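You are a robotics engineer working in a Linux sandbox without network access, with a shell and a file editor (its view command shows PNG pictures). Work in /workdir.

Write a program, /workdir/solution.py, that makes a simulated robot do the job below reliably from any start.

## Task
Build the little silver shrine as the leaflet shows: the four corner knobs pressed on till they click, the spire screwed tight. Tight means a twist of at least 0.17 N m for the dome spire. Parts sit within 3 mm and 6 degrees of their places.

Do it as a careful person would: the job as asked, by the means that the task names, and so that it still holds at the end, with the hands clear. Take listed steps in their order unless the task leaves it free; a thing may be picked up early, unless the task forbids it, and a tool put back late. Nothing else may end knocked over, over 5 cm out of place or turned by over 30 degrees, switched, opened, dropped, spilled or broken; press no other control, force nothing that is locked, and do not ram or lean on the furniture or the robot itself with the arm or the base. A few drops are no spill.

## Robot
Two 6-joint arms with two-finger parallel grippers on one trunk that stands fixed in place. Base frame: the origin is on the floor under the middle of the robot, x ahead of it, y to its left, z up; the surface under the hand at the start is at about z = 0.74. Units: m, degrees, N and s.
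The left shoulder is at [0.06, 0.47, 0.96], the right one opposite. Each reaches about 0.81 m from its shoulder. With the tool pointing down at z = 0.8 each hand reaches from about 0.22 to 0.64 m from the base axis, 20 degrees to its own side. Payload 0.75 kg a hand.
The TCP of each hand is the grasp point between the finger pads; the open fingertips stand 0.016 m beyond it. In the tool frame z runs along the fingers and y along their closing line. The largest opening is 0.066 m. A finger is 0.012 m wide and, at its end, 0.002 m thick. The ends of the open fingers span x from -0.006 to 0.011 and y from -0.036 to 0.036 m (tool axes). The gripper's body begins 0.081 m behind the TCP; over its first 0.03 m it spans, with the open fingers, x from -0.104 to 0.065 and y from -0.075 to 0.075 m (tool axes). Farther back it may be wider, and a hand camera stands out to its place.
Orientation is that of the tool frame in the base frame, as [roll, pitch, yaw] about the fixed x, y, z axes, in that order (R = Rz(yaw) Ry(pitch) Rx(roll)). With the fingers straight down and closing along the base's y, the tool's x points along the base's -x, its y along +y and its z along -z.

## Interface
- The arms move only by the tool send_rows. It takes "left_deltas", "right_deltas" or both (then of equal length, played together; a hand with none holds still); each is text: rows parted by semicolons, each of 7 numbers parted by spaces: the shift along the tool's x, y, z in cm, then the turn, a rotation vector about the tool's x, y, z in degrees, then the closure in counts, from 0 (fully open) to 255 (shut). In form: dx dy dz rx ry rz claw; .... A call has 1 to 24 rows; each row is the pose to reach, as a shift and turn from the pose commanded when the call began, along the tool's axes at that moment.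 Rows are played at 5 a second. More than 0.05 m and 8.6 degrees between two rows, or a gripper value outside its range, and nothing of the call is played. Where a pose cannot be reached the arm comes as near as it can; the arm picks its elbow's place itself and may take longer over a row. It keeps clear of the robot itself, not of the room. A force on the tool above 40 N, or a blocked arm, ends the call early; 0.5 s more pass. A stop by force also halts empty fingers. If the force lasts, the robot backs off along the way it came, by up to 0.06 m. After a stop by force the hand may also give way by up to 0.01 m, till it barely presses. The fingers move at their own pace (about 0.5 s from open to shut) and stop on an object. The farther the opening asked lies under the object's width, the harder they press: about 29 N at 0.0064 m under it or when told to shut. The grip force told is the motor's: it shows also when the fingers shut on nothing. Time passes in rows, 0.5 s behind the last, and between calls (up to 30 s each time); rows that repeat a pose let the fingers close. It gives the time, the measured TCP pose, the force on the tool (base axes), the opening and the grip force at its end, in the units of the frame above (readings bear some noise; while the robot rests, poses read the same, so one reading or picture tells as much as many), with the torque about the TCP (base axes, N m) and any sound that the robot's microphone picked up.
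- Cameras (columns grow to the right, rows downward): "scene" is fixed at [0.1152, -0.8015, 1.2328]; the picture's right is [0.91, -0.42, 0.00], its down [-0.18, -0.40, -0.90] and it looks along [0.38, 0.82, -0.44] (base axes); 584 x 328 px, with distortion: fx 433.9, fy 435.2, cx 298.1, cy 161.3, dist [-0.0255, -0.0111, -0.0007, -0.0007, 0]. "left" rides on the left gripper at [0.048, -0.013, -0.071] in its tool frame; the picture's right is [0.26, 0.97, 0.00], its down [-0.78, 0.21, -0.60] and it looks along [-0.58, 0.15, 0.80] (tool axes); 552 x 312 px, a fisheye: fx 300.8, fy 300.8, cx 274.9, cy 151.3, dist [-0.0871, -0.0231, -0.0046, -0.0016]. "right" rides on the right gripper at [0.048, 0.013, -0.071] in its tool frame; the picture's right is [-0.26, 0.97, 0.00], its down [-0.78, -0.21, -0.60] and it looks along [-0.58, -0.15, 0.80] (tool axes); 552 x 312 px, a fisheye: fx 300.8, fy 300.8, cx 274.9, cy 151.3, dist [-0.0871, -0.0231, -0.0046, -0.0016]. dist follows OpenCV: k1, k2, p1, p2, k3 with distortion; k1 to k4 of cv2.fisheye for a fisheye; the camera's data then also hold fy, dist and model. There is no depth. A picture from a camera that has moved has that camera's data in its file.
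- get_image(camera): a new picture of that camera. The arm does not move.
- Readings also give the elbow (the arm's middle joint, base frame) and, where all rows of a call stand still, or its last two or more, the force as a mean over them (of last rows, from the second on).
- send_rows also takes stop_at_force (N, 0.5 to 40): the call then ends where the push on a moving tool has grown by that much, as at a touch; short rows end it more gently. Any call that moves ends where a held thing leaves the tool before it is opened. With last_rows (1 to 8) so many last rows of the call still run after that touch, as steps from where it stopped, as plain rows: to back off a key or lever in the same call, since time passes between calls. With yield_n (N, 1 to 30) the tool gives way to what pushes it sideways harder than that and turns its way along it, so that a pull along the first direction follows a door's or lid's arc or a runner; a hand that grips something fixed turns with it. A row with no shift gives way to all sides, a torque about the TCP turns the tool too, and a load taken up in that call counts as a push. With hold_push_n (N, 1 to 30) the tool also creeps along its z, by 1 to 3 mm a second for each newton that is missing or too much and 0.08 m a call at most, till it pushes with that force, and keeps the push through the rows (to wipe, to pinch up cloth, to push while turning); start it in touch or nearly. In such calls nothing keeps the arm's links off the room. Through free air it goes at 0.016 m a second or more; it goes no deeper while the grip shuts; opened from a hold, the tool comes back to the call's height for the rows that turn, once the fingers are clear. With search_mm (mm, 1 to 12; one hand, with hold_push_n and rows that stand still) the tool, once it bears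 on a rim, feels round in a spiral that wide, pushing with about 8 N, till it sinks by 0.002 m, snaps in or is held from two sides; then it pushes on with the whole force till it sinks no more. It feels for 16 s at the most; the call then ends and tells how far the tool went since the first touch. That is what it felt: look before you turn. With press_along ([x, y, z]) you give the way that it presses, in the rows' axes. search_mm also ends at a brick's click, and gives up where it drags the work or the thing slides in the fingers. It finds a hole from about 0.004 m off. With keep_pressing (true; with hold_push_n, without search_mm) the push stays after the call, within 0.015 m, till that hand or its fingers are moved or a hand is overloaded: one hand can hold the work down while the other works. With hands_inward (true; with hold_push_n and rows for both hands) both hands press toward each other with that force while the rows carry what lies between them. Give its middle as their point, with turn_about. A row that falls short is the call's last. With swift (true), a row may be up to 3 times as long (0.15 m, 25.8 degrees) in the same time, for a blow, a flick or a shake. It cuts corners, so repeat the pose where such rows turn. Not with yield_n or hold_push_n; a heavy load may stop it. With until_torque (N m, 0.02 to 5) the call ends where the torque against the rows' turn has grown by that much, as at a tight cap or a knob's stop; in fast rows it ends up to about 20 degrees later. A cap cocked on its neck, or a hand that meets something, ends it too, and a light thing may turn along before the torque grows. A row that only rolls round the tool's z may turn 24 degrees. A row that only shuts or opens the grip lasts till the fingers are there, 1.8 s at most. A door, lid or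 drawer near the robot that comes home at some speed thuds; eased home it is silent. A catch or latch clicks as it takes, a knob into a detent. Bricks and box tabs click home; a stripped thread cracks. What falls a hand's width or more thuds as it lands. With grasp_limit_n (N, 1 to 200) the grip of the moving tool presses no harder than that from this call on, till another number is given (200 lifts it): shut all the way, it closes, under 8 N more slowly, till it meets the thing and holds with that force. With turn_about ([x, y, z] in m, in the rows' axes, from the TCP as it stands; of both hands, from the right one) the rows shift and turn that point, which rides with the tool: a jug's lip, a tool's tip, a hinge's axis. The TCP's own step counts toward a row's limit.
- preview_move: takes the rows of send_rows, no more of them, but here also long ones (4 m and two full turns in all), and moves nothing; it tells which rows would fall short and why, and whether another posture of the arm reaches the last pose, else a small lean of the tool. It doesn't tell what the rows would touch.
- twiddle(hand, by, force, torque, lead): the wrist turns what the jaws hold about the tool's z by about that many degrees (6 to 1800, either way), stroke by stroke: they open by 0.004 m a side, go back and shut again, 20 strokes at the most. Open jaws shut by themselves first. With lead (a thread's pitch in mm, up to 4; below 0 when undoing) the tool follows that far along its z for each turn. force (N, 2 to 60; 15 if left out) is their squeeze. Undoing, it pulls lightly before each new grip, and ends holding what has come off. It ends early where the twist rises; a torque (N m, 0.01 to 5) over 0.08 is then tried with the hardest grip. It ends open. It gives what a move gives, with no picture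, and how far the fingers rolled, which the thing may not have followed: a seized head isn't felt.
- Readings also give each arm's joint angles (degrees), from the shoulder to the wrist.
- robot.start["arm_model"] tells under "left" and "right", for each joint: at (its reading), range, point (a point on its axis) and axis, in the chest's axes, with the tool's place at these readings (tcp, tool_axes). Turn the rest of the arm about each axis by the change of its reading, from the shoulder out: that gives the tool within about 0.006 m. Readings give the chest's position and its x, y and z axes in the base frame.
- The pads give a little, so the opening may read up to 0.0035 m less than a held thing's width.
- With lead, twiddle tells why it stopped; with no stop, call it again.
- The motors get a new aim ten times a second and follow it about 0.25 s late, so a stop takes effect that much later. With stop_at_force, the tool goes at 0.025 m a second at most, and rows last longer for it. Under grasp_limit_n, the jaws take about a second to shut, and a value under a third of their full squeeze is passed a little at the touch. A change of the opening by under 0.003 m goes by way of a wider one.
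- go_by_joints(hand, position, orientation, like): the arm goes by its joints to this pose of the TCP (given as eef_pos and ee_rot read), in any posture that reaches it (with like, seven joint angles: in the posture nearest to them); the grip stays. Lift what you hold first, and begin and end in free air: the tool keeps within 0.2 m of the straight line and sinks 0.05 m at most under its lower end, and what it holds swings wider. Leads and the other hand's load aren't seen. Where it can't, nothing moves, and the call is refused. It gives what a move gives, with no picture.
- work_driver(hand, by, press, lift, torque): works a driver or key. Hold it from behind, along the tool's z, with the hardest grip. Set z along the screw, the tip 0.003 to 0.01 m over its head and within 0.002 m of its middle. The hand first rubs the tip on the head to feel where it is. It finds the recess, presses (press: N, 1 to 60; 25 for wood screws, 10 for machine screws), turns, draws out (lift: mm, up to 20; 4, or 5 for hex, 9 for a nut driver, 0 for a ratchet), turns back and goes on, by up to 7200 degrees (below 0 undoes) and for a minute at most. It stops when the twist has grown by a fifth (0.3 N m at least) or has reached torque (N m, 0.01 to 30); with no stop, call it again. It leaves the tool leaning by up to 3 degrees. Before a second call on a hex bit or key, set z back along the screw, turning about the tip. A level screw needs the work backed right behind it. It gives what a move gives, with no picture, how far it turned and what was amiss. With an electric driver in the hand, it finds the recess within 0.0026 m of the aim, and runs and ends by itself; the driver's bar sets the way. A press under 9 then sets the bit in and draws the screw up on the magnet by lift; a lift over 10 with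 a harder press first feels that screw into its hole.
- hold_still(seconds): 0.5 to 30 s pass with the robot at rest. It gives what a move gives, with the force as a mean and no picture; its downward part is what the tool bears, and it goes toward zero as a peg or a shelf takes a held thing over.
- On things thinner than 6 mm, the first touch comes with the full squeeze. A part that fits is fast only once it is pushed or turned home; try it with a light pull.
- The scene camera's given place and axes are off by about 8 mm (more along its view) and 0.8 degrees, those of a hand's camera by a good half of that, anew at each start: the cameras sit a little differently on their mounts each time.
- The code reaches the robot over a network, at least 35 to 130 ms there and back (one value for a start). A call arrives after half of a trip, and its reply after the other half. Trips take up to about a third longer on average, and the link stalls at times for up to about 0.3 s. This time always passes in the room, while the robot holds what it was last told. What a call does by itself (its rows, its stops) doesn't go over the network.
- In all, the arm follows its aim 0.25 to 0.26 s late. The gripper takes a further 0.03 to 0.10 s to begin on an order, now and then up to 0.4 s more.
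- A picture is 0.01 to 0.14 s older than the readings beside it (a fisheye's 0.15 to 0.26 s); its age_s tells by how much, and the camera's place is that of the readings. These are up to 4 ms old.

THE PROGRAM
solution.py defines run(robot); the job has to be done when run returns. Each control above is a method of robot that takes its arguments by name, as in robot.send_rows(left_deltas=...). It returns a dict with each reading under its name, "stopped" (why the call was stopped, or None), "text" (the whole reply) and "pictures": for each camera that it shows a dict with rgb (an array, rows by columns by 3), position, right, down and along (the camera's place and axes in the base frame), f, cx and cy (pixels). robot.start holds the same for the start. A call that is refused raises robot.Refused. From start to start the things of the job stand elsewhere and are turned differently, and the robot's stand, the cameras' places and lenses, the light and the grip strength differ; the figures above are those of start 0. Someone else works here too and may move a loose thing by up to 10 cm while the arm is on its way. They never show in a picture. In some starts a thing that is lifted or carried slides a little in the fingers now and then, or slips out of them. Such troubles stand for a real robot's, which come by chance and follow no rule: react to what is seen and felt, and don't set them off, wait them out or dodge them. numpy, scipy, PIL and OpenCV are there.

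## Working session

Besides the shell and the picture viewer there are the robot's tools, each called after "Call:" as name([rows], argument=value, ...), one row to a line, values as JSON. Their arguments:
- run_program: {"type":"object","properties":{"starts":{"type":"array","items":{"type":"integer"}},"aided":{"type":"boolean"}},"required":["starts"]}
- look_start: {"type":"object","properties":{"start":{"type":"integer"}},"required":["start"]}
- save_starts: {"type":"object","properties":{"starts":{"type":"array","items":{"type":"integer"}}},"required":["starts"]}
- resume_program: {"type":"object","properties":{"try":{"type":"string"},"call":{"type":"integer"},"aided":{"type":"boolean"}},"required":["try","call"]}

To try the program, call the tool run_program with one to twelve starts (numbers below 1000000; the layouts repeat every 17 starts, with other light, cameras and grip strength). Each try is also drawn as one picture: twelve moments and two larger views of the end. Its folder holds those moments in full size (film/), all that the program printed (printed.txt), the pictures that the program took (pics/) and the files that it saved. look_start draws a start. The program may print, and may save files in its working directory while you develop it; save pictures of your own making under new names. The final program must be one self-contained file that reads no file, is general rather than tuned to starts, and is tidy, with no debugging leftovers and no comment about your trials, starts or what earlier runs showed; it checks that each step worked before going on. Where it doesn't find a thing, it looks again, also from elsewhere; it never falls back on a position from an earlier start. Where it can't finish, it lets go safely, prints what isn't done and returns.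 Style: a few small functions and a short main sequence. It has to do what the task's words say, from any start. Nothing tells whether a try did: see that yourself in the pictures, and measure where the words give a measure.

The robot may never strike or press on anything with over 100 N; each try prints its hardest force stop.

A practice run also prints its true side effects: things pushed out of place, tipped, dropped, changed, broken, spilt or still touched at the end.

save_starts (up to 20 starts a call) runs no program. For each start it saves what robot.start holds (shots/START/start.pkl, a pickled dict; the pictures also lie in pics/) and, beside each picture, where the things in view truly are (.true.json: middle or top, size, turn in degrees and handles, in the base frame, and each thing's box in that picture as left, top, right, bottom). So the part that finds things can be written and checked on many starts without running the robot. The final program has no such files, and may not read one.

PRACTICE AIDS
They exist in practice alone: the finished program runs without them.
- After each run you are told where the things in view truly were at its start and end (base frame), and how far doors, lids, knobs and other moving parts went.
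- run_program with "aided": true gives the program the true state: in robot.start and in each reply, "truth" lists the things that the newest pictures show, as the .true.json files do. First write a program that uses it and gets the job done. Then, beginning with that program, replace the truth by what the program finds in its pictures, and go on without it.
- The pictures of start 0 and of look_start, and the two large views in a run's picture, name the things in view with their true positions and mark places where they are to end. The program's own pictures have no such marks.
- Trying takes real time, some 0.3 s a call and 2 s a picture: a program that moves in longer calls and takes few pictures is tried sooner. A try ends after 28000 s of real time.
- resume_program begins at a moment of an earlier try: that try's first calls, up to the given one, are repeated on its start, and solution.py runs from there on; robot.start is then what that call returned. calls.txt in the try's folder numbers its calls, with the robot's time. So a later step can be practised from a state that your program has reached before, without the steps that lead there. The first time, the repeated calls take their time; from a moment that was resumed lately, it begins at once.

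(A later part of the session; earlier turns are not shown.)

```bash
cd /workdir && cat src/d_arm.py src/e_parts.py hook.py
```

```text
# -------------------------------------------------------------------- arms

UPPER_ARM, ELBOW_OFFSET, FOREARM, HAND = 0.3059, 11.31 * DEG, 0.300, 0.1997
JOINT_RANGE = np.array([[-165, -100, 34, -165, 12, -168], [165, 68, 152, 165, 122, 168]]) * DEG
JOINT_STIFFNESS = np.array([200, 200, 200, 40, 40, 40])
SHOULDER, ROLL = np.eye(6)[[1, 5]]
USUAL_OFFSETS = 1.0 * DEG * SHOULDER
FULL_OPENING = 0.0661
STRETCHED = 0.56


class Arm:
    """One arm. Its poses are true ones: the readings put right by the joints' offsets.

    While it holds a part (load), hold is the part's pose in the tool's frame.
    """

    def __init__(self, robot, side):
        self.robot, self.side = robot, side
        self.sign = 1 if side == "right" else -1
        self.shoulder = np.add(robot.start["arm_model"][side]["point"][1], robot.start["chest position"])
        self.offsets = USUAL_OFFSETS
        self.base_error = np.zeros(3)
        self.mount = nominal_mount(self.sign)
        self.sight = unit(np.array([-0.42, -0.11 * self.sign, 0.9]))
        self.claw, self.sounds = 0, ""
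        self.aim = self.load = self.hold = self.grasp = None
        self.note(robot.start)

    def forward(self, q):
        elbow = UPPER_ARM * np.array([np.sin(q[1] + ELBOW_OFFSET), 0, np.cos(q[1] + ELBOW_OFFSET)])
        return (shift(self.shoulder) @ turn(q[0] * Z) @ shift(elbow) @ turn((q[1] + q[2]) * Y)
                @ shift(FOREARM * Z) @ turn(q[3] * Z) @ turn(q[4] * Y) @ turn(q[5] * Z) @ shift(HAND * Z))

    def backward(self, pose):
        x, y, z = (pose[:3, 3] - HAND * pose[:3, 2] - self.shoulder).tolist()
        cosine = (x * x + y * y + z * z - UPPER_ARM ** 2 - FOREARM ** 2) / (2 * UPPER_ARM * FOREARM)
        swing, bend = atan2(y, x), acos(max(-1, min(1, cosine)))
        upper = atan2(hypot(x, y), z) - atan2(FOREARM * sin(bend), UPPER_ARM + FOREARM * cos(bend))
        out, pitch = np.array([cos(swing), sin(swing), 0]), upper + bend
        rest = np.array([cos(pitch) * out - sin(pitch) * Z, [-out[1], out[0], 0], sin(pitch) * out + cos(pitch) * Z]) @ pose[:3, :3]
        return np.array([swing, upper - ELBOW_OFFSET, bend + ELBOW_OFFSET, atan2(rest[1, 2], rest[0, 2]),
                         acos(max(-1, min(1, rest[2, 2]))), atan2(rest[2, 1], -rest[2, 0])])

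    def true_pose(self, q):
        return shift(self.base_error) @ self.forward(q + self.offsets)

    def joints_for(self, pose):
        return self.backward(shift(-self.base_error) @ pose) - self.offsets

    @property
    def tool(self):
        return self.true_pose(self.q)

    def jacobian(self, q, point=0 * Z):
        """How a point of the tool moves with each joint."""
        places = np.array([apply(self.true_pose(q + 1e-4 * step), point) for step in np.eye(7, 6)])
        return (places[:6] - places[6]).T / 1e-4

    def room(self, pose):
        """How far the nearest joint is from its limit at this pose; below zero, it is out of reach."""
        q = self.joints_for(pose)
        return min((q - JOINT_RANGE[0]).min(), (JOINT_RANGE[1] - q).min())

    def within_reach(self, pose):
        """The pose drawn toward the shoulder, or from it, as far as the arm needs."""
        inward = unit((self.shoulder - pose[:3, 3]) * [1, 1, 0])
        steps = sorted(np.arange(-0.1, 0.2, 0.005), key=abs)
        return max((shift(inward * step) @ pose for step in steps), key=lambda drawn: min(self.room(drawn), 0))

    def distance(self, points):
        return length(points[..., :2] - self.shoulder[:2])

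    def bearing(self, point):
        """The compass direction from the shoulder to a point."""
        return np.arctan2(point[1] - self.shoulder[1], point[0] - self.shoulder[0])

    def viewing(self, point, orientation, distance):
        """The tool's pose from which the point shows at that distance, just above the fingertips."""
        return shift(point) @ orientation @ shift(-self.mount[:3, 3] - distance * self.sight)

    def bands(self, q):
        """How far each joint sags past its aim, and how far friction lets it rest on either side of that."""
        lever = -self.jacobian(q)[2]
        shoulder = 0.35 + 3.4 * lever[1] - 1.9 * lever[2]
        return (np.array([0, shoulder, 0.38, 2.3 * lever[3], 2.3 * lever[4], 0]) * DEG,
                np.array([0.1, 0.82 * shoulder, 0.38, 0.15, 0.2, 0.15]) * DEG)

    def note(self, reply):
        pose = shift(reply[self.side + "_eef_pos"])
        pose[:3, :3] = Rotation.from_euler("xyz", reply[self.side + "_ee_rot"], degrees=True).as_matrix()
        self.q = self.backward(pose)
        self.opening = reply[self.side + "_gripper_width"]
        self.sounds += f" {reply.get('heard') or ''}"
        if self.load:
            self.load.pose = self.tool @ self.hold
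        return reply

    def take_aim(self):
        """Gives the motors an absolute aim, as rows count from an aim that a stop leaves unknown."""
        aim = self.leaning(0)
        pose = self.forward(aim)
        angles = Rotation.from_matrix(pose[:3, :3]).as_euler("xyz", degrees=True)
        self.note(self.robot.go_by_joints(hand=self.side, position=pose[:3, 3].tolist(), orientation=angles.tolist()))
        self.aim = aim

    def send(self, aims, **options):
        """Plays motor aims as rows, and tells why the call was stopped, if it was."""
        if self.aim is None:
            self.take_aim()
        origin = inverse(self.forward(self.aim))
        steps = [origin @ self.forward(q) for q in aims]
        rows = [" ".join(f"{value:.4f}" for value in (*step[:3, 3] * 100, *turn_of(step) / DEG)) for step in steps]
        text = ";".join(f"{row} {self.claw}" for row in rows)
        reply = self.note(self.robot.send_rows(**{self.side + "_deltas": text}, **options))
        stopped = reply["stopped"] or ("out of reach" if "out of reach" in reply["text"] else None)
        self.aim = None if stopped else aims[-1]
        return stopped

    def play(self, aims):
        for first in range(0, len(aims), 24):
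            stopped = self.send(aims[first:first + 24])
            if stopped:
                raise Trouble(f"the {self.side} arm was stopped: {stopped}")

    def steer(self, path):
        """Motor aims for a path of joint angles, beyond them by what sag and friction hold back.

        A joint that is to rest is aimed at the middle of its friction, where it does not creep.
        """
        if self.aim is None:
            self.take_aim()
        aims, lag = [], self.q - self.aim
        for before, q in zip([self.q] + path, path):
            way, (sag, friction) = np.sign(q - before), self.bands(q)
            needed = sag - way * friction
            short = (way * (lag - needed) > 0) | (abs(q - self.q) > 1.5 * DEG)
            lag = np.where(abs(q - before) < 0.02 * DEG, sag, np.where(short, needed, lag))
            aims.append(q - lag)
        return aims

    def follow(self, path, settle=True):
        """Moves through joint angles; the shoulder is weak when the arm is stretched, and rises slowly then."""
        aims = self.steer(path)
        rows = [self.aim]
        for aim in aims:
            start, end = self.forward(rows[-1]), self.forward(aim)
            step, stretched = step_to(start, end), self.distance(start[:3, 3]) > STRETCHED
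            pieces = max(length(step[:3]) / 0.046, length(step[3:]) / (8 * DEG), stretched * (rows[-1] - aim)[1] / (1.2 * DEG))
            rows += list(np.linspace(rows[-1], aim, int(pieces) + 2)[1:])
        self.play(rows[1:] + rows[-1:] + [rows[-1], path[-1] - self.bands(path[-1])[0]] * settle)

    def through(self, poses):
        """Joint angles, a row apart, that lead from pose to pose."""
        path = [self.q]
        for q in map(self.joints_for, poses):
            tools = [self.forward(angles) for angles in np.linspace(path[-1], q, 9)]
            steps = np.array([step_to(a, b) for a, b in zip(tools, tools[1:])])
            count = 8 * max(length(steps[:, :3]).max() / 0.04, length(steps[:, 3:]).max() / (7.5 * DEG))
            path += list(np.linspace(path[-1], q, int(count + 0.99) + 1)[1:])
        return path[1:] or [q]

    def slide(self, *goals, pace=0.008):
        """Goes from pose to pose on straight lines, by pace a row."""
        path = []
        for start, goal in zip((self.tool,) + goals, goals):
            step = step_to(start, goal)
            count = int(max(length(step[:3]) / pace, length(step[3:]) / (6 * DEG))) + 1
            path += [self.joints_for(nudge(start, step * k / count)) for k in range(1, count + 1)]
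        self.follow(path)

    def line_up(self, point, place):
        """Trims the swing and the elbow till the shoulder alone can lower a point of the tool onto a place."""
        for _ in range(5):
            change = np.linalg.solve(self.jacobian(self.q, point)[:, :3], place - apply(self.tool, point))
            change = np.clip(change, -0.8 * DEG, 0.8 * DEG) * (abs(change) > np.array([0.05, np.inf, 0.11]) * DEG)
            if not change.any():
                return
            self.follow([self.q + np.r_[change, 0, 0, 0]], settle=False)

    def descend(self, path, point, give):
        """Lowers a point of the tool through joint angles, one by one, till it stays behind by more than give."""
        for q, aim in zip(path, self.steer(path)):
            self.play([aim, aim])
            if apply(self.tool, point)[2] > apply(self.true_pose(q), point)[2] + give:
                return

    def dip(self, point, height):
        """Lowers a point of the tool to a height by the shoulder alone, so that a touch moves no other joint."""
        drop = apply(self.tool, point)[2] - height
        if drop > 0.5 * MM:
            angles = np.linspace(0, drop / -self.jacobian(self.q, point)[2, 1], int(drop / (3.5 * MM)) + 2)[1:]
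            self.descend([self.q + angle * SHOULDER for angle in angles], point, 3.5 * MM)

    def feel_down(self, drop):
        """Lowers the tool straight, in short steps, till something holds it back."""
        steps = np.linspace(0, drop, int(drop / (3.5 * MM)) + 2)[1:]
        self.descend([self.joints_for(raised(self.tool, -step)) for step in steps], 0 * Z, 2.3 * MM)

    def heave(self, point, rise):
        """Raises a point of the tool by the elbow and the wrist, while the shoulder only holds."""
        def miss(change):
            tool = self.true_pose(self.q + np.insert(change, 1, 0))
            return np.r_[(apply(tool, point) - apply(goal, point)) / (0.1 * MM), turn_of(tool @ inverse(goal)) / DEG]

        goal = raised(self.tool, rise)
        change = np.insert(least_squares(miss, np.zeros(5)).x, 1, -0.2 * DEG)
        self.follow(list(np.linspace(self.q, self.q + change, 7)[1:]))

    def leaning(self, force, point=0 * Z, q=None):
        """The aim at which a point of the tool presses down with about this force, and no joint is driven aside."""
        q = self.q if q is None else q
        sag, friction = self.bands(q)
        return q - sag - force * self.jacobian(q, point)[2] / JOINT_STIFFNESS + (force > 0) * friction * SHOULDER

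    def lean(self, force, point=0 * Z, q=None):
        aim = self.leaning(force, point, q)
        self.play(list(np.linspace(aim if self.aim is None else self.aim, aim, 4)[1:]) + [aim])

    def preset(self, opening):
        """Sets the opening that the fingers take during the next move."""
        self.claw = int(np.clip(round(255 * (1 - opening / FULL_OPENING)), 0, 255))

    def set_opening(self, opening):
        if self.aim is None:
            self.take_aim()
        self.preset(opening)
        self.play([self.aim] * 3)

    def look(self):
        return Picture(self.robot.get_image(camera=self.side)["pictures"][self.side], self)


# ------------------------------------------------------------------- parts
# Each part's frame stands on the middle of its foot. The plinth's steps are at its -y side.

class Kind:
    """A kind of part (mm and degrees).

    places: where it goes on the plinth (x, y, z, yaw), and depth: how far it goes in or over there.
    waist: the height of its bulk. grip: the pads' height on it and its width there.
    lean: how far the hand may lean while fitting it. lying: the tilt at which it lies when tipped over.
    """

    def __init__(self, name, shape, places=(), depth=0, waist=0, grip=(0, 0), lean=31, lying=0, round=True, holder=None):
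        self.name, self.shape, self.round, self.holder = name, shape, round, holder
        self.places = [shift(np.array(place[:3]) * MM) @ turn(place[3] * DEG * Z) for place in places]
        self.depth, self.waist, self.grip_height, self.width = np.array([depth, waist, *grip]) * MM
        self.lean, self.lying = lean * DEG, lying * DEG
        self.low, self.high = shape.points.min(0), shape.points.max(0)
        self.flat = self.high[1] < 3 * MM
        self.showing = shape.solids[1:] if holder else shape.solids


def slot_holder(half):
    marks = [rectangle(half + 0.8, 2.45, 13), rectangle(half + 7, 8.5, 13)]
    return Kind("slot holder", Shape("wood", [block(half + 7, 8.5, 0, 13)], marks), round=False)


CORNERS = [(x, y) for y in (37, -37) for x in (-47, 47)]
RING_HOLDER = Kind("ring holder", Shape("wood", [lathe((13, 0), (13, 13))], [ring(6, 13), ring(13, 13)]))

PLINTH = Kind("plinth", Shape(
    "silver",
    [block(70, 60, 0, 7), block(60, 50, 7, 21), block(66, 56, 21, 24.5), block(21.9, 14, 0, 9.3, y=-64),
     block(21.9, 8.4, 9.3, 17.5, y=-58.4), lathe((2.85, 24.5), (2.85, 33.8), y=-4), block(23.3, 5, 24.5, 38, y=40)]
    + [block(5.1, 16.3, 24.5, 38, x=x) for x in (-50, 50)]
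    + [lathe((10.3, 24.5), (10.3, 38), x=x, y=y) for x, y in CORNERS],
    [rectangle(20.8, 2.45, 38, y=40)] + [rectangle(2.45, 13.8, 38, x=x) for x in (-50, 50)]
    + [ring(6, 38, x, y) for x, y in CORNERS], spacing=2.5, creases=True),
    [(0, 0, 0, 0)], waist=15, round=False)

CENTRE_PIN = Kind("centre pin", Shape("silver", [lathe((2.85, 0), (2.85, 9.3))]), [(0, -4, 24.5, 0)], grip=(8.5, 7.5))

SEAT = Kind("lotus seat", Shape(
    "gold", [lathe((20.6, 0), (20.6, 3.5), (17.5, 6)), lathe((17.5, 6), (21.2, 15), (21.2, 17.9), (17.4, 19.2))],
    [ring(17.4, 19.2)], spacing=2),
    [(0, -4, 24.5, 0)], depth=9.3, waist=10, grip=(12, 41.5), lean=43)

PANEL = Kind("arched panel", Shape(
    "gold", [plate(1.8, (20, 0), (20, 13)), plate(1.8, (29, 13), (29, 53.7), (22.3, 71.7), (0, 87))], spacing=2),
    [(0, 40, 25, 0)], depth=13, waist=35, grip=(52, 3.6), lean=54, round=False, holder=slot_holder(20))

RAILING = Kind("side railing", Shape(
    "gold", [plate(1.7, (13, 0), (13, 13)), plate(1.7, (22, 13), (22, 36), (0, 45.3))]),
    [(x, 0, 25, 90) for x in (-50, 50)], depth=13, waist=25, grip=(27, 3.4), lean=54, round=False, holder=slot_holder(13))

PILLAR = Kind("pillar", Shape(
    "silver", [lathe((5.1, 0), (5.1, 13)), lathe((9.7, 13), (9.7, 15.1), (7.4, 17.1)), lathe((7.4, 15), (7.4, 90.4)),
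               lathe((7.4, 90.4), (9.9, 94.5), (9.9, 99)), lathe((3, 99), (3, 111.2), (1.2, 114.1))], [ring(9.9, 99)]),
    [(x, y, 25, 0) for x, y in CORNERS], depth=13, waist=60, grip=(76, 15.5), holder=RING_HOLDER)

ROOF = Kind("roof", Shape(
    "silver", [block(66.4, 56.3, 0, 4.6), lathe((25.3, 4.6), (25.3, 20)), lathe((2.9, 20), (2.9, 69))],
    [ring(4.1, 4.6, x, y) for x, y in CORNERS] + [ring(25.3, 20)], spacing=2.5),
    [(0, 0, 124, 0)], depth=15, waist=4, grip=(14.5, 51), round=False)

BEADS = np.array([[x, y, 5] for x in np.linspace(-63.8, 63.8, 31) for y in np.linspace(-53.8, 53.8, 26)
                  if abs(x) > 63 or abs(y) > 53]) * MM

KNOB = Kind("corner knob", Shape(
    "gold", [lathe((8.1, 0), (8.1, 11.2), (4.7, 15.1)), lathe((4.7, 15.1), (6.2, 18.5), (1.1, 27))], spacing=1),
    [(x, y, 129, 0) for x, y in CORNERS], depth=10, waist=9, grip=(11, 16), lean=24, lying=86)

DOME = Kind("dome", Shape(
    "silver", [lathe((24.5, 0), (28.7, 6.3), (28.4, 17.7), (21.6, 27), (11.8, 35)), lathe((11.8, 35), (11.3, 38.1))],
    [ring(11.3, 38.1), ring(3.6, 38.1)], spacing=2),
    [(0, 0, 144, 0)], depth=49, waist=14, grip=(11, 57))

SPIRE = Kind("spire", Shape(
    "gold", [lathe((12.8, 0), (12.8, 12.9), (6.6, 14.9)), lathe((6.6, 14.9), (10.9, 24.5), (1, 50.1))]),
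    [(0, 0, 186, 0)], depth=7, waist=14, grip=(10, 25), lying=98)

LEAFLET = [SEAT, PANEL, RAILING, PILLAR, ROOF, KNOB, DOME, SPIRE]
LARGEST_FIRST = [PLINTH, ROOF, PILLAR, DOME, PANEL, SEAT, RAILING, SPIRE, KNOB]


class Part:
    """One part where it is believed to be. Once it is built in, place is its pose on the plinth."""

    def __init__(self, kind, pose, place=None):
        self.kind, self.pose, self.place = kind, pose, place

    @property
    def at(self):
        return self.pose[:3, 3]

    @property
    def middle(self):
        return apply(self.pose, self.kind.waist * Z)

    @property
    def lying(self):
        return self.pose[2, 2] < 0.5

    def cloud(self):
        return apply(self.pose, self.kind.shape.cloud)

    def gap(self, point):
        return self.kind.shape.gap(apply(inverse(self.pose), point[None]))[0]

# ---- development only
import pickle, time, sys, traceback, functools
np.set_printoptions(precision=2, suppress=True, linewidth=220)
LOG = []; DEV = open('dev.txt', 'w'); U6 = np.repeat([MM, DEG], 3); STATE = dict(truth=[], t=0, n=0, quiet=0)
KINDS = {k.name.split()[-1]: k for k in LARGEST_FIRST}
SHAPES = {id(k.shape): k.name for k in LARGEST_FIRST + [RING_HOLDER, PANEL.holder, RAILING.holder]}
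def say(*a): print('[%d]' % STATE['n'], *a, file=DEV, flush=True)
def vec(T): return np.r_[T[:3,3]/MM, turn_of(T)/DEG]
def extra(r): return [l for l in r['text'].split('\n') if l and not l.startswith(('left_','right_','chest','time_s','left j','right j','truth','stops so far','stopped in'))]
def tag(name, **kw): LOG.append(dict(call='tag', name=name, n=STATE['n'], **kw))
def slim(r, n):
    r = dict(r); r['pictures'] = {k: dict(v) for k, v in r.get('pictures', {}).items()}
    for k, v in r['pictures'].items(): cv2.imwrite('p%04d_%s.png' % (n, k), np.asarray(v.pop('rgb'), np.uint8)[..., ::-1])
    return r
class Tap:
    def __init__(s, robot): s.robot = robot; s.start = robot.start; s.Refused = robot.Refused; LOG.append(dict(call='start', n=0, reply=slim(robot.start, 0)))
    def __getattr__(s, name):
        def call(**kw):
            STATE['n'] += 1; n = STATE['n']
            r = getattr(s.robot, name)(**kw); LOG.append(dict(call=name, n=n, args=kw, reply=slim(r, n)))
            if 'truth' in r and name == 'get_image': STATE['truth'] = r['truth']
            if 'time_s' in r: STATE['t'] = r['time_s']; STATE['reply'] = r
            e = extra(r)
            if name != 'get_image' and (e or r.get('stopped')): say('      #', name, r.get('stopped'), e)
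            return r
        return call
def force(arm): return np.array(STATE['reply'][arm.side + '_contact_force'])
def twist(arm): return np.array(STATE['reply'][arm.side + '_wrist_torque'])
def true_of(kind, near):
    T = [t for t in STATE['truth'] if KINDS.get(t['name'].split()[-1]) is kind]
    if T: t = min(T, key=lambda t: length(np.array(t['centre']) - near)); return 'TRUE %s y%s t%s' % (t['centre'], t['yaw'], t['tilt'])
    return ''
def wrap(name, before=None, after=None, owner=None):
    f = getattr(owner, name) if owner else globals()[name]
    @functools.wraps(f)
    def g(*a, **k):
        c = before(*a, **k) if before else None; t = time.process_time()
        try: r = f(*a, **k)
        except Exception as e:
            if not getattr(e, 'said', 0): say('!! in', name, repr(e)); e.said = 1; isinstance(e, Trouble) or say(traceback.format_exc())
            raise
        STATE['dt'] = time.process_time() - t
        if after: after(r, c, *a, **k)
        return r
    setattr(owner, name, g) if owner else globals().__setitem__(name, g)
def _looked(p, c, self):
    LOG[-1].update(side=self.side, q=self.q, opening=self.opening, offsets=self.offsets, base=self.base_error, mount=self.mount); p.n = STATE['n']
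wrap('look', after=_looked, owner=Arm)
_Fit = Fit
class Fit(_Fit):
    def __init__(s, picture, shape, guess, *a, **k):
        _Fit.__init__(s, picture, shape, guess, *a, **k); who = sys._getframe(1).f_code.co_name
        if who not in ('<listcomp>', 'sight_plinth', 'edges_shown'):
            tag('fit', who=who, kind=SHAPES.get(id(shape)), guess=guess, pose=s.pose, pic=getattr(picture, 'n', 0), score=s.score, seen=s.seen)
            say('    %s %s %.2f %.2f' % (who, SHAPES.get(id(shape)), s.score, s.seen), step_to(guess, s.pose)/U6)
def snapshot(bench):
    key = lambda k: [PANEL.holder, RAILING.holder, RING_HOLDER].index(k)
    return dict(n=STATE['n'], parts=[(p.kind.name, p.pose, p.place) for p in bench.parts], holders=[(key(h.kind), h.pose) for h in bench.holders], board=bench.board, easel=bench.easel, ends=bench.easel_ends, surveys=bench.surveys,
                unparked=[a.side for a in bench.unparked], arms=[(a.shoulder, a.offsets, a.base_error, a.mount, a.claw, a.aim, a.sounds) for a in bench.arms])
def checkpoint(bench, label): tag('checkpoint', label=label, state=snapshot(bench))
def _stock(r, c, bench):
    say('STOCK t=%.0f cpu %.0f' % (STATE['t'], STATE['dt']), len(bench.parts), 'board', bench.board.ravel()/MM, 'easel', bench.easel*[1, 1000], bench.easel_ends/MM)
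    for a in bench.arms: say('  ', a.side, a.offsets/DEG, a.base_error/MM, step_to(nominal_mount(a.sign), a.mount)/U6)
    for p in bench.parts: say('  ', p.kind.name, apply(p.pose, (p.kind.low + p.kind.high)/2).round(3).tolist(), 'tilt %.0f yaw %.0f' % (np.arccos(p.pose[2,2].clip(-1, 1))/DEG, np.arctan2(p.pose[1,0], p.pose[0,0])/DEG), 'built' if p.place is not None else '')
class Enough(Exception): pass
def _before_stock(b):
    STATE['stocks'] = STATE.get('stocks', 0) + 1; checkpoint(b, 'stock')
    if STATE['stocks'] > MOST_STOCKS: raise Enough()
    tag('survey')
MOST_STOCKS = 3
wrap('take_stock', before=_before_stock, after=_stock)
wrap('sight_plinth', after=lambda r, c, *a: say('  plinth', vec(r[0]), np.array([f.score for p, f in r[1]])))
def _move(bench, m):
    checkpoint(bench, m.part.kind.name); T = m.part.pose @ m.grasp.tool
    say('== %s %s %s from' % (m.part.kind.name, m.arm.side, 'down' if m.goal.base is None else 'onto ' + m.goal.base.kind.name), (m.part.at/MM).round(), 'to', (m.goal.pose[:3,3]/MM).round(), 'cost %.1f skew %.0f lean %.0f/%.0f t=%.0f cpu %.0f' % (m.cost, m.grasp.skew/DEG, np.arccos(-m.grasp.tool[2,2])/DEG, np.arccos(min(1, -T[2,2]))/DEG, STATE['t'], STATE['dt']))
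wrap('next_move'); wrap('carry_out', before=_move); wrap('set_in'); wrap('pick'); wrap('see_base'); wrap('best_spin'); wrap('click_knobs')
wrap('see_loose', after=lambda r, c, b, part, p: say('  loose', apply(part.pose, (part.kind.low + part.kind.high)/2).round(3).tolist(), true_of(part.kind, part.at)))
wrap('see_held', after=lambda r, c, arm, p: say('  held at', apply(arm.hold, arm.grasp.point)/MM, 'open %.1f' % (arm.opening/MM)))
wrap('take_hold', before=lambda arm, part, g: part.pose @ g.entry, after=lambda r, c, arm, part, g: say('  shut %.1f' % (arm.opening/MM), step_to(c, arm.tool)/U6, force(arm)))
def _gap(name):
    def f(r, c, arm, *a, **k):
        if 'seat' in STATE and arm.load: say('    ' + name, (arm.load.at - STATE['seat'][:3,3])/MM, turn_of(arm.load.pose @ inverse(STATE['seat']))/DEG, force(arm))
    return f
for _n in ('line_up', 'dip', 'slide', 'feel_down', 'lean'): wrap(_n, after=_gap(_n), owner=Arm)
def _sink(arm, seat, f): STATE['seat'] = seat; _gap('start')(0, 0, arm)
wrap('sink', before=_sink, after=lambda r, c, arm, seat, f: say('  sink', r))
wrap('release', before=lambda b, a: STATE.pop('seat', 0)); wrap('let_go', before=lambda b, a: (STATE.pop('seat', 0), say('LET GO')))
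wrap('check_seated', after=lambda r, c, b, arm, part: say('  seated', apply(part.pose, (part.kind.low + part.kind.high)/2).round(3).tolist(), true_of(part.kind, part.at), true_of(PLINTH, part.at)))
wrap('screw_tight', before=lambda b: (checkpoint(b, 'screw'), say('== screw t=%.0f' % STATE['t'])))
wrap('roll', after=lambda r, c, arm, *a, **k: say('  roll', '%.1f' % (arm.q[5]/DEG), arm.tool[:3,3]/MM, force(arm), twist(arm), 'open %.1f' % (arm.opening/MM), k))
wrap('draw_near', before=lambda b: say('== drag', vec(b.plinth.pose)), after=lambda r, c, b: say('  dragged', vec(b.plinth.pose), b.builder.distance(b.plinth.at), true_of(PLINTH, b.plinth.at)))
wrap('lift', before=lambda arm: arm.load.pose, after=lambda r, c, arm: say('  lifted', step_to(c, arm.load.pose)/U6))
wrap('heave', before=lambda arm, *a: arm.load.pose, after=lambda r, c, arm, *a: say('  heave', step_to(c, arm.load.pose)/U6, force(arm), 'open %.1f' % (arm.opening/MM)), owner=Arm)
wrap('stand', before=lambda b, a: (STATE.pop('seat', 0), say('== stand')), after=lambda r, c, b, a: say('  stood', apply(a.load.pose, (a.load.kind.low + a.load.kind.high)/2).round(3).tolist(), np.arccos(a.load.pose[2,2])/DEG, true_of(a.load.kind, a.load.at)))
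wrap('press_again', before=lambda b, p: say('== regrip', p.kind.name))
_plan_way = plan_way
def plan_way(bench, arm, goal):
    try: return _plan_way(bench, arm, goal)
    except Trouble:
        say('!! no way'); tag('noway', state=snapshot(bench), side=arm.side, q=arm.q, hold=arm.hold, load=arm.load and bench.parts.index(arm.load), goal=goal, opening=arm.opening); raise
def restore(bench, st):
    bench.parts = [Part(KINDS[n.split()[-1]], np.array(p), None if pl is None else np.array(pl)) for n, p, pl in st['parts']]
    bench.holders = [Part([PANEL.holder, RAILING.holder, RING_HOLDER][k], np.array(p)) for k, p in st['holders']]
    bench.board, bench.easel, bench.surveys = np.array(st['board']), np.array(st['easel']), st['surveys']; bench.unparked = [a for a in bench.arms if a.side in st['unparked']]
    bench.easel_ends = np.array(st.get('ends', [-.6, .3]))
    for a, (sh, off, be, mo, claw, aim, sounds) in zip(bench.arms, st['arms']):
        a.shoulder, a.offsets, a.base_error, a.mount, a.claw, a.aim, a.sounds = np.array(sh), np.array(off), np.array(be), np.array(mo), claw, None if aim is None else np.array(aim), sounds
_run = run
def run(robot):
    t = time.process_time()
    try: _run(Tap(robot))
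    except Enough: print('dev stop')
    finally:
        print('cpu', round(time.process_time() - t), 'calls', STATE['n'], 't', STATE['t']); say('END t=%.0f' % STATE['t']); pickle.dump(LOG, open('log.pkl', 'wb'))
```

```bash
cd /workdir && export OMP_NUM_THREADS=1 && python3 build.py hook.py && python3 -c "import ast;ast.parse(open('solution.py').read())" && cat src/h_planning.py src/g_bench.py src/j_survey.py; free -m
```

```text
# ---------------------------------------------------------------- planning

SPINS = [turn(k * 15 * DEG * Z) for k in range(24)]
LEANS = [0] + [sign * lean * DEG for lean in (8, 16, 24, 31, 37, 43, 48, 54, 62, 76, 90) for sign in (1, -1)]
SKEWS = [0] + [sign * skew * DEG for skew in (3, 6, 10, 14, 18, 22, 26) for sign in (1, -1)]
PAD_X = 2.5 * MM
HOVER = 0.045
END_ON = 0.8
STROKE = 88 * DEG
TIGHT = 0.2
RELAY_COST = 12
FARTHEST_PLINTH = 0.525

Move = namedtuple("Move", "cost arm part grasp goal")
Goal = namedtuple("Goal", "pose cost base", defaults=(0, None))
NO_MOVE = Move(np.inf, None, None, None, None)


class Grasp:
    """A way to hold a part: the tool's pose in the part's frame, and the point between the pads in the tool's.

    For more reach the fingers may come at a plate askew (entry); it lies flat between them once it is lifted.
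    """

    def __init__(self, kind, tool, pads, skew=0.0, cost=0.0):
        self.kind, self.tool, self.pads, self.skew, self.cost = kind, tool, pads, skew, cost
        self.point = apply(tool, pads)
        self.entry = tool @ shift(pads) @ turn(skew * X) @ shift(-pads)
        self.wide, self.ajar = (min(kind.width + extra, FULL_OPENING) for extra in (16 * MM, 8 * MM))

    def spun(self, spin):
        return Grasp(self.kind, spin @ self.tool, self.pads, self.skew)

    def fits(self, opening):
        """Whether shut fingers at this opening have the part between them."""
        return max(1.2 * MM, self.kind.width - 5 * MM) < opening < self.kind.width + 2 * MM + 0.025 * abs(self.skew)


def grasps(kind, most_lean):
    """The grasps of a kind, the plainest first, apart from their spin about the part's axis."""
    for skew in SKEWS if kind.flat else [0]:
        for lean in (lean for lean in LEANS if abs(lean) <= min(most_lean, 54 * DEG if kind.flat else np.pi)):
            point = (kind.grip_height * Z + 12 * MM * np.sin(lean) * kind.flat * X
                     - 4 * MM * np.sin(lean) ** 2 * bool(kind.lying) * Z)
            for depth in (13.5,) if kind is KNOB and abs(lean) <= kind.lean else (10, 13.5):
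                pads = np.array([PAD_X, 0, depth * MM])
                yield Grasp(kind, shift(point) @ turn((np.pi + lean) * Y) @ shift(-pads), pads, skew,
                            (lean / (16 * DEG)) ** 2 + 2 * abs(skew) / DEG + 2 * (depth > 10))


def pose_cost(bench, arm, tool, opening, points, rise, level=0.0, strain=1):
    """How awkward it is to come down to this pose from so high, with that strain on a stretched arm; may be infinite."""
    if tool[2, 2] > -0.55:
        return np.inf
    room = min(arm.room(tool), arm.room(raised(tool, rise)), arm.room(backed(tool, 0.025)))
    if room < 0:
        return np.inf
    gaps, height = bench.gaps(tool, opening, points, level)
    if gaps.min() < 2 * MM or height < 0.5 * MM:
        return np.inf
    crowding = 3 * np.log1p((np.clip(1 - gaps / (12 * MM), 0, 1) ** 2).sum())
    q = arm.joints_for(tool)
    return (crowding + max(0, 3 - height / MM) + max(0, 2 - room / (5 * DEG)) ** 2 + (q[5] / 3) ** 2
            + strain * (max(0, 60 * DEG - q[2]) / (8 * DEG)) ** 2 + (np.arccos(min(1, -tool[2, 2])) / (25 * DEG)) ** 2)


def put_costs(bench, arm, grasp, goal, points):
    """The cost of setting the part down at the goal, for each spin of the grasp; a base should be in view."""
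    kind, costs = grasp.kind, np.full(24, np.inf)
    level = apply(goal.pose, kind.shape.cloud)[:, 2].min()
    toward = (goal.base.at - goal.pose[:3, 3]) * [1, 1, 0] / 0.06 if goal.base else 0 * Z
    for spin in range(0, 24, 12 if kind.flat else 1):
        tool = goal.pose @ SPINS[spin] @ grasp.tool
        rise = kind.depth + 0.014 if goal.base else 0.025
        costs[spin] = pose_cost(bench, arm, tool, grasp.ajar, points, rise, level) + 2 * (length(toward) + toward @ tool[:3, 0])
    return costs


def plan_move(bench, arm, part, goals, points, most_lean=np.pi):
    """The cheapest way for the arm to take the part to one of the goals; a lying part must not be seen end on."""
    best = NO_MOVE
    for grasp in grasps(part.kind, most_lean):
        if grasp.cost + min(goal.cost for goal in goals) >= best.cost:
            continue
        pick = np.full(24, np.inf)
        for spin in range(0, 24, 12 if part.kind.flat else 1):
            tool = part.pose @ SPINS[spin] @ grasp.entry
            if not (part.lying and abs(part.pose[:3, 2] @ tool[:3, :3] @ arm.sight) > END_ON):
                pick[spin] = grasp.cost + pose_cost(bench, arm, tool, grasp.wide, points, 0.025,
                                                    strain=8 if part.kind is ROOF else 1)
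        for goal in goals:
            if goal.cost + pick.min() < best.cost:
                put = put_costs(bench, arm, grasp, goal, points)
                total = goal.cost + pick + (put.min() if part.kind.round else np.minimum(put, np.roll(put, 12)))
                if total.min() < best.cost:
                    best = Move(total.min(), arm, part, grasp.spun(SPINS[total.argmin()]), goal)
    return best


def surroundings(bench, part):
    """The obstacles that there will be when this part's turn comes."""
    earlier = LEAFLET[:LEAFLET.index(part.kind)]
    shrine = [Part(kind, bench.plinth.pose @ place) for kind in earlier for place in kind.places]
    return bench.obstacles(shrine + [other for other in bench.parts if other is not part and other.kind not in earlier])


def plan_fitting(bench, part, points):
    """The cheapest way to take the part straight to a place on the shrine."""
    places = bench.open_places(part.kind)[:1 if part.kind.round else None]
    goals = [Goal(bench.plinth.pose @ place, 0, bench.top) for place in places]
    return plan_move(bench, bench.builder, part, goals, points, part.kind.lean)


def effort(bench, part, points):
    """A measure of what it would take to get the part from where it is onto the shrine."""
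    far = 2000 * max(0, bench.builder.distance(part.at) - 0.45)
    if not part.lying:
        return min(plan_fitting(bench, part, points).cost, 100 + far)
    upright = Goal(bench.dropped(part.kind, shift(part.at)))
    return 1000 + min(5 * plan_move(bench, bench.builder, part, [upright], points).cost, 400 + far)


def free_spots(bench, part, orientations):
    """Some poses on the board with room for the part, which suit the building arm alone or both arms."""
    kind, points = part.kind, bench.others(part)
    tree = cKDTree(points[points[:, 2] > TRAY_TOP + MM, :2])
    margin = min(kind.high[0], 0.03) + 0.015
    xs, ys = (np.arange(low + margin, high - margin, 0.01) for low, high in bench.board.T)
    spots = np.array([[x, y, TRAY_TOP] for x in xs for y in ys])
    free = np.array([tree.query(spots[:, None, :2] + apply(turned, kind.shape.cloud[::3])[:, :2])[0].min(1)
                     for turned in orientations])
    free[:, tree.query(spots[:, :2])[0] < kind.high[1]] = 0
    near_shrine = np.maximum(0, 0.15 + kind.high[0] - length((spots - bench.plinth.at)[:, :2]))
    costs = (np.where(free > 6 * MM, np.maximum(0, 0.05 - free) / 0.015, np.inf) + near_shrine / 0.02
             + np.maximum(0, 0.31 - spots[:, 0]) / 0.02 + (np.maximum(0, bench.builder.distance(spots) - 0.53) / 0.03) ** 2)
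    helper = bench.other_arm(bench.builder)
    for reach in (np.inf, 0.66, 0.57):
        left = costs + (np.maximum(0, helper.distance(spots) - reach) / 0.015) ** 2
        for _ in range(3):
            turned, spot = np.unravel_index(left.argmin(), left.shape)
            if left.min() < np.inf:
                yield bench.dropped(kind, shift(spots[spot]) @ orientations[turned])
            left[turned, length(spots - spots[spot]) < 0.04] = np.inf


def resting_places(bench, part):
    """Where a part might be set down for a new grip: in an empty holder, or on the board."""
    kind = part.kind
    if kind.holder:
        return [Goal(holder.pose, 0, holder) for holder in bench.holders if holder.kind is kind.holder
                and all(length(other.at - holder.at) > 0.012 for other in bench.loose(kind))]
    poses = list(free_spots(bench, part, SPINS[:1] if kind.round else SPINS[:12:2]))
    if part.lying:
        poses += [bench.dropped(kind, pose @ spin @ turn(kind.lying * Y)) for pose in poses[::4] for spin in SPINS[::3]]
    return [Goal(pose) for pose in poses]


def plan_relay(bench, part):
    """A move that leaves the part handier than it is now, if one is worth while."""
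    later, now = surroundings(bench, part), bench.others(part)
    limit = effort(bench, part, later) - RELAY_COST
    if limit < 3:
        return None
    goals = [goal._replace(cost=effort(bench, Part(part.kind, goal.pose), later)) for goal in resting_places(bench, part)]
    goals = sorted((goal for goal in goals if goal.cost < limit), key=lambda goal: goal.cost)
    best = min((plan_move(bench, arm, part, goals, now) for arm in bench.arms if goals),
               key=lambda move: move.cost, default=NO_MOVE)
    return best if best.cost < limit else None


def next_move(bench, kind):
    """What to do next toward fitting a part of this kind; first, parts that the shrine would hem in are moved off."""
    if kind in (PILLAR, ROOF) and not bench.built(kind):
        for part in bench.loose():
            if part.kind is not kind and length((part.at - bench.plinth.at)[:2]) < 0.14 + part.kind.high[0]:
                relay = plan_relay(bench, part)
                if relay:
                    return relay
    fittings = [plan_fitting(bench, part, bench.others(part)) for part in bench.loose(kind)]
    fittings = sorted((move for move in fittings if move.cost < np.inf), key=lambda move: move.cost)
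    if fittings:
        fitting = fittings[-1 if kind.flat else 0]
        return plan_relay(bench, fitting.part) or fitting
    for part in bench.loose(kind):
        relay = plan_relay(bench, part)
        if relay:
            return relay
    raise Trouble(f"no {kind.name} was found within reach")


def plan_drag(bench, pin):
    """A move by its centre pin that draws the plinth toward the building arm, clear of everything else."""
    arm, plinth = bench.builder, bench.plinth
    points = bench.others(plinth)
    tree, cloud, goals = cKDTree(points[:, :2]), plinth.cloud()[:, :2], []
    for angle in arm.bearing(plinth.at) + np.arange(-60, 61, 15) * DEG:
        for distance in np.arange(0.01, 0.11, 0.01):
            step = -distance * np.array([np.cos(angle), np.sin(angle), 0])
            free = tree.query(cloud + step[:2])[0].min()
            if free < min(6 * MM, tree.query(cloud)[0].min()):
                break
            far = max(0, arm.distance(plinth.at + step) - FARTHEST_PLINTH + 0.04)
            goals.append(Goal(shift(step) @ pin.pose, far / (4 * MM) + distance / 0.02 + max(0, 0.04 - free) / (4 * MM)))
    goals = sorted(goals, key=lambda goal: goal.cost)[:4]
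    return plan_move(bench, arm, pin, goals, bench.others(None), CENTRE_PIN.lean) if goals else NO_MOVE


def plan_way(bench, arm, goal):
    """Joint angles that lead to a pose, over everything on the bench."""
    points, load = bench.others(arm.load), arm.load

    def clearance(tool):
        gaps, height = bench.gaps(tool, arm.opening, points)
        if load:
            local = apply(inverse(tool @ arm.hold), points)
            gaps = np.r_[gaps, np.maximum(load.kind.low - local, local - load.kind.high).max(1).min()]
        return min(gaps.min(), height)

    def leg(end, height, share):
        rise = max(0, height - end[2, 3])
        return [arm.within_reach(righted(raised(end, rise * part), 1 - part * (1 - share)))
                for part in np.linspace(0, 1, int(rise / 0.04) + 2)[1:]]

    ends = arm.tool, goal
    margins = [min(0.7 * clearance(end), clearance(end) - 3 * MM) for end in ends]
    hang = max(0.02, apply(arm.hold, load.kind.shape.cloud)[:, 2].max()) if load else 0.02
    lowest = 0.835 + hang if length(goal[:2, 3] - arm.tool[:2, 3]) > 0.04 else 0
    for allowance, share in ((0, 1), (0, 0.5), (0, 0), (5 * MM, 1), (5 * MM, 0)):
        for height in (lowest, *np.arange(max(lowest, 0.85) + 0.03, 1.13, 0.03)):
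            stops = leg(ends[0], height, share) + leg(goal, height, share)[::-1]
            way = arm.through(stops + [goal])
            tools = (arm.true_pose(q) for a, b in zip([arm.q] + way, way) for q in ((a + b) / 2, b))
            if min(map(arm.room, stops)) > -2 * DEG and all(
                    clearance(tool) + allowance > min(0.02, *(margin + 0.2 * length(tool[:2, 3] - end[:2, 3])
                                                              for margin, end in zip(margins, ends))) for tool in tools):
                return way
    raise Trouble(f"the {arm.side} arm has no clear way")


# ------------------------------------------------------------------- bench

HAND_BODY = Shape("dark", [block(30, 75, -115, -81), block(52, 26, -150, -100, x=-52), block(15, 28, -100, -62, x=51),
                           block(38, 38, -235, -115)], spacing=40)
HAND_FINGER = Shape("dark", [finger_corners(0, 1, pair) / MM for pair in (FINGER[:2], FINGER[1:])]
                    + [block(30, 19, -81, -62, y=24)], spacing=40)
HAND_CORNERS, FINGER_CORNERS = np.vstack(HAND_BODY.solids), np.vstack(HAND_FINGER.solids)
EASEL_SLOPE, BOARD_RIM = 0.5, 0.012
ROBOT_EDGE, ROBOT_MARGIN, TRUNK = np.array([0.15, 0.83]), 0.03, (0.085, 0.25)


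class Bench:
    """What is known of the work place: the arms, the parts, their holders, the board and the easel behind it."""

    def __init__(self, robot):
        self.arms = [Arm(robot, "right"), Arm(robot, "left")]
        self.unparked = list(self.arms)
        self.parts, self.holders = [], []
        self.surveys, self.tight = -1, False
        self.board = np.array([[0.2, -0.6], [0.7, 0.3]])
        self.easel, self.easel_ends = np.array([0, 0.6]), np.array([-0.6, 0.3])

    @property
    def plinth(self):
        return self.built(PLINTH)[0]

    @property
    def top(self):
        """The part of the shrine that the next ones are fitted to."""
        return (self.built(ROOF) + [self.plinth])[0]

    @property
    def builder(self):
        return min(self.arms, key=lambda arm: arm.distance(self.plinth.at))

    def other_arm(self, arm):
        return self.arms[1 - self.arms.index(arm)]

    def built(self, kind=None):
        return [part for part in self.parts if part.place is not None and kind in (None, part.kind)]

    def loose(self, kind=None):
        return [part for part in self.parts if part.place is None and kind in (None, part.kind)]

    def open_places(self, kind):
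        """The places that still wait for a part of this kind, the farthest first."""
        places = [place for place in kind.places if all(length(part.place[:3, 3] - place[:3, 3]) > 0.01
                                                        for part in self.built(kind))]
        return sorted(places, key=lambda place: -self.builder.distance((self.plinth.pose @ place)[:3, 3]))

    def clicked(self):
        """How many knobs have been heard to snap on, and not to pop off again."""
        return sum(arm.sounds.count("snap") - arm.sounds.count("pop") for arm in self.arms)

    def update(self, part, pose):
        """Takes a new pose for a part; the parts of the shrine move as one."""
        part.pose = pose
        for other in self.built() if part.place is not None else ():
            other.pose = pose @ inverse(part.place) @ other.place

    def on_board(self, points, margin=0.0):
        return ((points[..., :2] > self.board[0] - margin) & (points[..., :2] < self.board[1] + margin)).all(-1)

    def ground(self, points, margin=0.0):
        return np.where(self.on_board(points, margin), TRAY_TOP, TABLE_TOP)

    def dropped(self, kind, pose):
        """The pose at the height at which the part rests."""
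        cloud = apply(pose, kind.shape.cloud)
        return shift((self.ground(cloud, -2 * MM) - cloud[:, 2]).max() * Z) @ pose

    def obstacles(self, parts):
        (x0, y0), (x1, y1) = self.board
        corners = np.array([[x0, y0, TRAY_TOP], [x1, y0, TRAY_TOP], [x1, y1, TRAY_TOP], [x0, y1, TRAY_TOP]])
        rim = [np.linspace(a, b, 150) for a, b in zip(corners, np.roll(corners, 1, 0))]
        feet = np.c_[np.polyval(self.easel, self.easel_ends), self.easel_ends, [TRAY_TOP] * 2]
        sides = [np.linspace(foot, foot + 0.3 * (EASEL_SLOPE * X + Z), 40) for foot in feet]
        return np.vstack(rim + sides + [part.cloud() for part in parts + self.holders])

    def others(self, part):
        return self.obstacles([other for other in self.parts if other is not part])

    def screens(self, part):
        """The parts that may hide some of this one."""
        return [(other.kind.shape, other.pose) for other in self.parts + self.holders
                if other is not part and length((other.at - part.at)[:2]) < 0.14]

    def gaps(self, tool, opening, points, level=0.0):
        """How far the hand keeps from the points, the easel and the robot, and how far above the ground it stays."""
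        finger = FINGER_CORNERS + opening / 2 * Y
        corners = apply(tool, np.vstack([finger, finger * [1, -1, 1], HAND_CORNERS]))
        local = apply(inverse(tool), points[points[:, 2] > corners[:, 2].min() - 0.025])
        folded = np.c_[local[:, 0], abs(local[:, 1]) - opening / 2, local[:, 2]]
        body, fingers = local[local[:, 2] < -0.035], folded[(abs(local[:, 0]) < 0.055) & (folded[:, 1] < 0.07)]
        x, y, z = corners.T
        easel = np.max([np.polyval(self.easel, y) + EASEL_SLOPE * (z - TRAY_TOP) - x,
                        self.easel_ends[0] - y, y - self.easel_ends[1]], 0) - 0.005
        robot = np.minimum(length(np.maximum(corners[:, [0, 2]] - ROBOT_EDGE, 0)) - ROBOT_MARGIN,
                           np.maximum(x - TRUNK[0], abs(y) - TRUNK[1]))
        floor = np.maximum(self.ground(corners, 3 * MM), level)
        aside = (y < self.board[0, 1] - 0.02) | (y > self.board[1, 1] + 0.02)
        unknown = aside & (x > 0.44) & (length(corners[:, :2] - tool[:2, 3]) > 0.07)
        return (np.r_[HAND_BODY.gap(body), HAND_FINGER.gap(fingers), easel, robot],
                (z - np.where(unknown, TABLE_TOP + 0.09, floor)).min())


# ------------------------------------------------------------------ survey

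STATIONS = {"right": [(0.3, -0.4), (0.45, -0.4), (0.42, -0.15)], "left": [(0.45, 0.15), (0.3, 0)]}
STATION_SHIFTS = [(0, 0), (-0.04, 0.07), (0.04, -0.07), (-0.05, -0.08)]


def park(bench, arm):
    if arm in bench.unparked:
        arm.follow(plan_way(bench, arm, shift([0.27, -0.42 * arm.sign, 1.06]) @ pointing_down(0)))
        bench.unparked.remove(arm)


def travel(bench, arm, goal):
    """Takes an arm to a pose, or as near as it reaches; the other arm first goes out of its way."""
    park(bench, bench.other_arm(arm))
    bench.unparked = [arm]
    arm.follow(plan_way(bench, arm, arm.within_reach(goal)))


def survey(bench, arm):
    """Pictures all round from the arm's stations, which are shifted from one survey to the next."""
    height = max([1.0] + [part.cloud()[:, 2].max() + 0.07 for part in bench.built()])
    pictures = []
    arm.preset(FULL_OPENING)
    for count, station in enumerate(STATIONS[arm.side]):
        place = np.r_[np.add(station, STATION_SHIFTS[bench.surveys % len(STATION_SHIFTS)]), height]
        for yaw in (-100, -35, 35, 100)[::(-1) ** count]:
            travel(bench, arm, shift(place) @ pointing_down(arm.bearing(place) + yaw * DEG))
            pictures.append(arm.look())
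    return pictures


def circle(bench, arm, point):
    """Pictures of a point from several sides, with the wrist in several postures."""
    bearing, points = arm.bearing(point), np.vstack([point, bench.others(None)])
    for yaw, lean, toward in ((-70, 20, 0), (0, 25, 0), (50, 10, 40), (130, 20, -30)):
        for distance, more in ((0.2, 0), (0.24, 10), (0.28, 15), (0.32, 25), (0.38, 35), (0.44, 45)):
            turned = pointing_down(bearing + yaw * DEG * arm.sign, min(lean + more, 55) * DEG, bearing + toward * DEG)
            pose = arm.viewing(point, turned, distance)
            if arm.room(pose) > 0 and pose[2, 3] > 0.92 and bench.gaps(pose, FULL_OPENING, points)[0].min() > 0.01:
                travel(bench, arm, pose)
                yield arm.look()
                break


def sight_plinth(pictures, guesses):
    """The guess, or its half turn, at which the pictures show the plinth best; and the clear sightings there."""
    best = (0.4, None, [])
    for guess in (guess @ spin for guess in guesses for spin in SPINS[::12]):
        fits = [Fit(picture, PLINTH.shape, guess, slack(20, 20, 20, 4, 4, 4), reach=36, spreads=(6, 4, 3, 2, 1.3, 1.1))
                for picture in pictures]
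        whole = [(picture, fit) for picture, fit in zip(pictures, fits) if fit.seen > 0.6]
        score = sum(fit.score for _, fit in whole) / (len(whole) + 0.2)
        if score > best[0]:
            best = score, guess, [(picture, fit) for picture, fit in whole if fit.score > 0.42]
    _, guess, sightings = best
    if not sightings:
        raise Trouble("the plinth was not found")
    return nudge(guess, np.median([step_to(guess, fit.pose) for _, fit in sightings], 0) * [1, 1, 0, 0, 0, 1]), sightings


def find_plinth(bench, pictures):
    views = [Overhead(picture) for picture in pictures]
    find_furniture(views, bench)
    found = [best_rest(views, bench, PLINTH, place, 0.035, apart=True) for place in blobs(views, PLINTH, 12)
             if bench.on_board(place)]
    guesses = [pose for score, pose in sorted(found, key=lambda entry: -entry[0])[:2] if score > 0]
    return sight_plinth(pictures, guesses + [plinth.pose for plinth in bench.built(PLINTH)])[0]


def calibrate(bench):
    """Finds the cameras' mounts, the plinth and the joints' offsets; gives the pictures that this took."""
    pictures, plinth = [], None
    for arm in bench.arms:
        own = survey(bench, arm)
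        find_mount(arm, own)
        plinth = find_plinth(bench, own) if plinth is None else plinth
        pictures += [*own, *circle(bench, arm, plinth[:3, 3] + 0.02 * Z)]
    plinth, sightings = sight_plinth(pictures, [plinth])
    bench.parts = [Part(PLINTH, find_offsets(bench.arms, sightings, plinth), PLINTH.places[0])]
    return pictures


def take_stock(bench):
    """Looks over the bench and finds every part that is not built in; for a missing one it looks from elsewhere too."""
    pictures = []
    for _ in range(2):
        bench.surveys += 1
        if not bench.parts:
            pictures += calibrate(bench)
        else:
            pictures += [picture for arm in bench.arms for picture in survey(bench, arm)]
            if not bench.built(ROOF):
                bench.update(bench.plinth, find_plinth(bench, pictures))
        views = [Overhead(picture) for picture in pictures]
        find_furniture(views, bench)
        for view in views:
            for part in bench.built():
                view.explain(part)
        wanted = [kind for kind in LEAFLET for _ in bench.open_places(kind)]
        bench.parts = bench.built() + recognise(views, bench, wanted)
        bench.holders += [Part(part.kind.holder, part.pose) for part in bench.loose() if part.kind.holder
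                          and all(length(part.at - holder.at) > 0.015 for holder in bench.holders)]
        if len(bench.loose()) == len(wanted):
            return
               total        used        free      shared  buff/cache   available
Mem:            3987         377        3497          13         341        3609
Swap:              0           0           0
```

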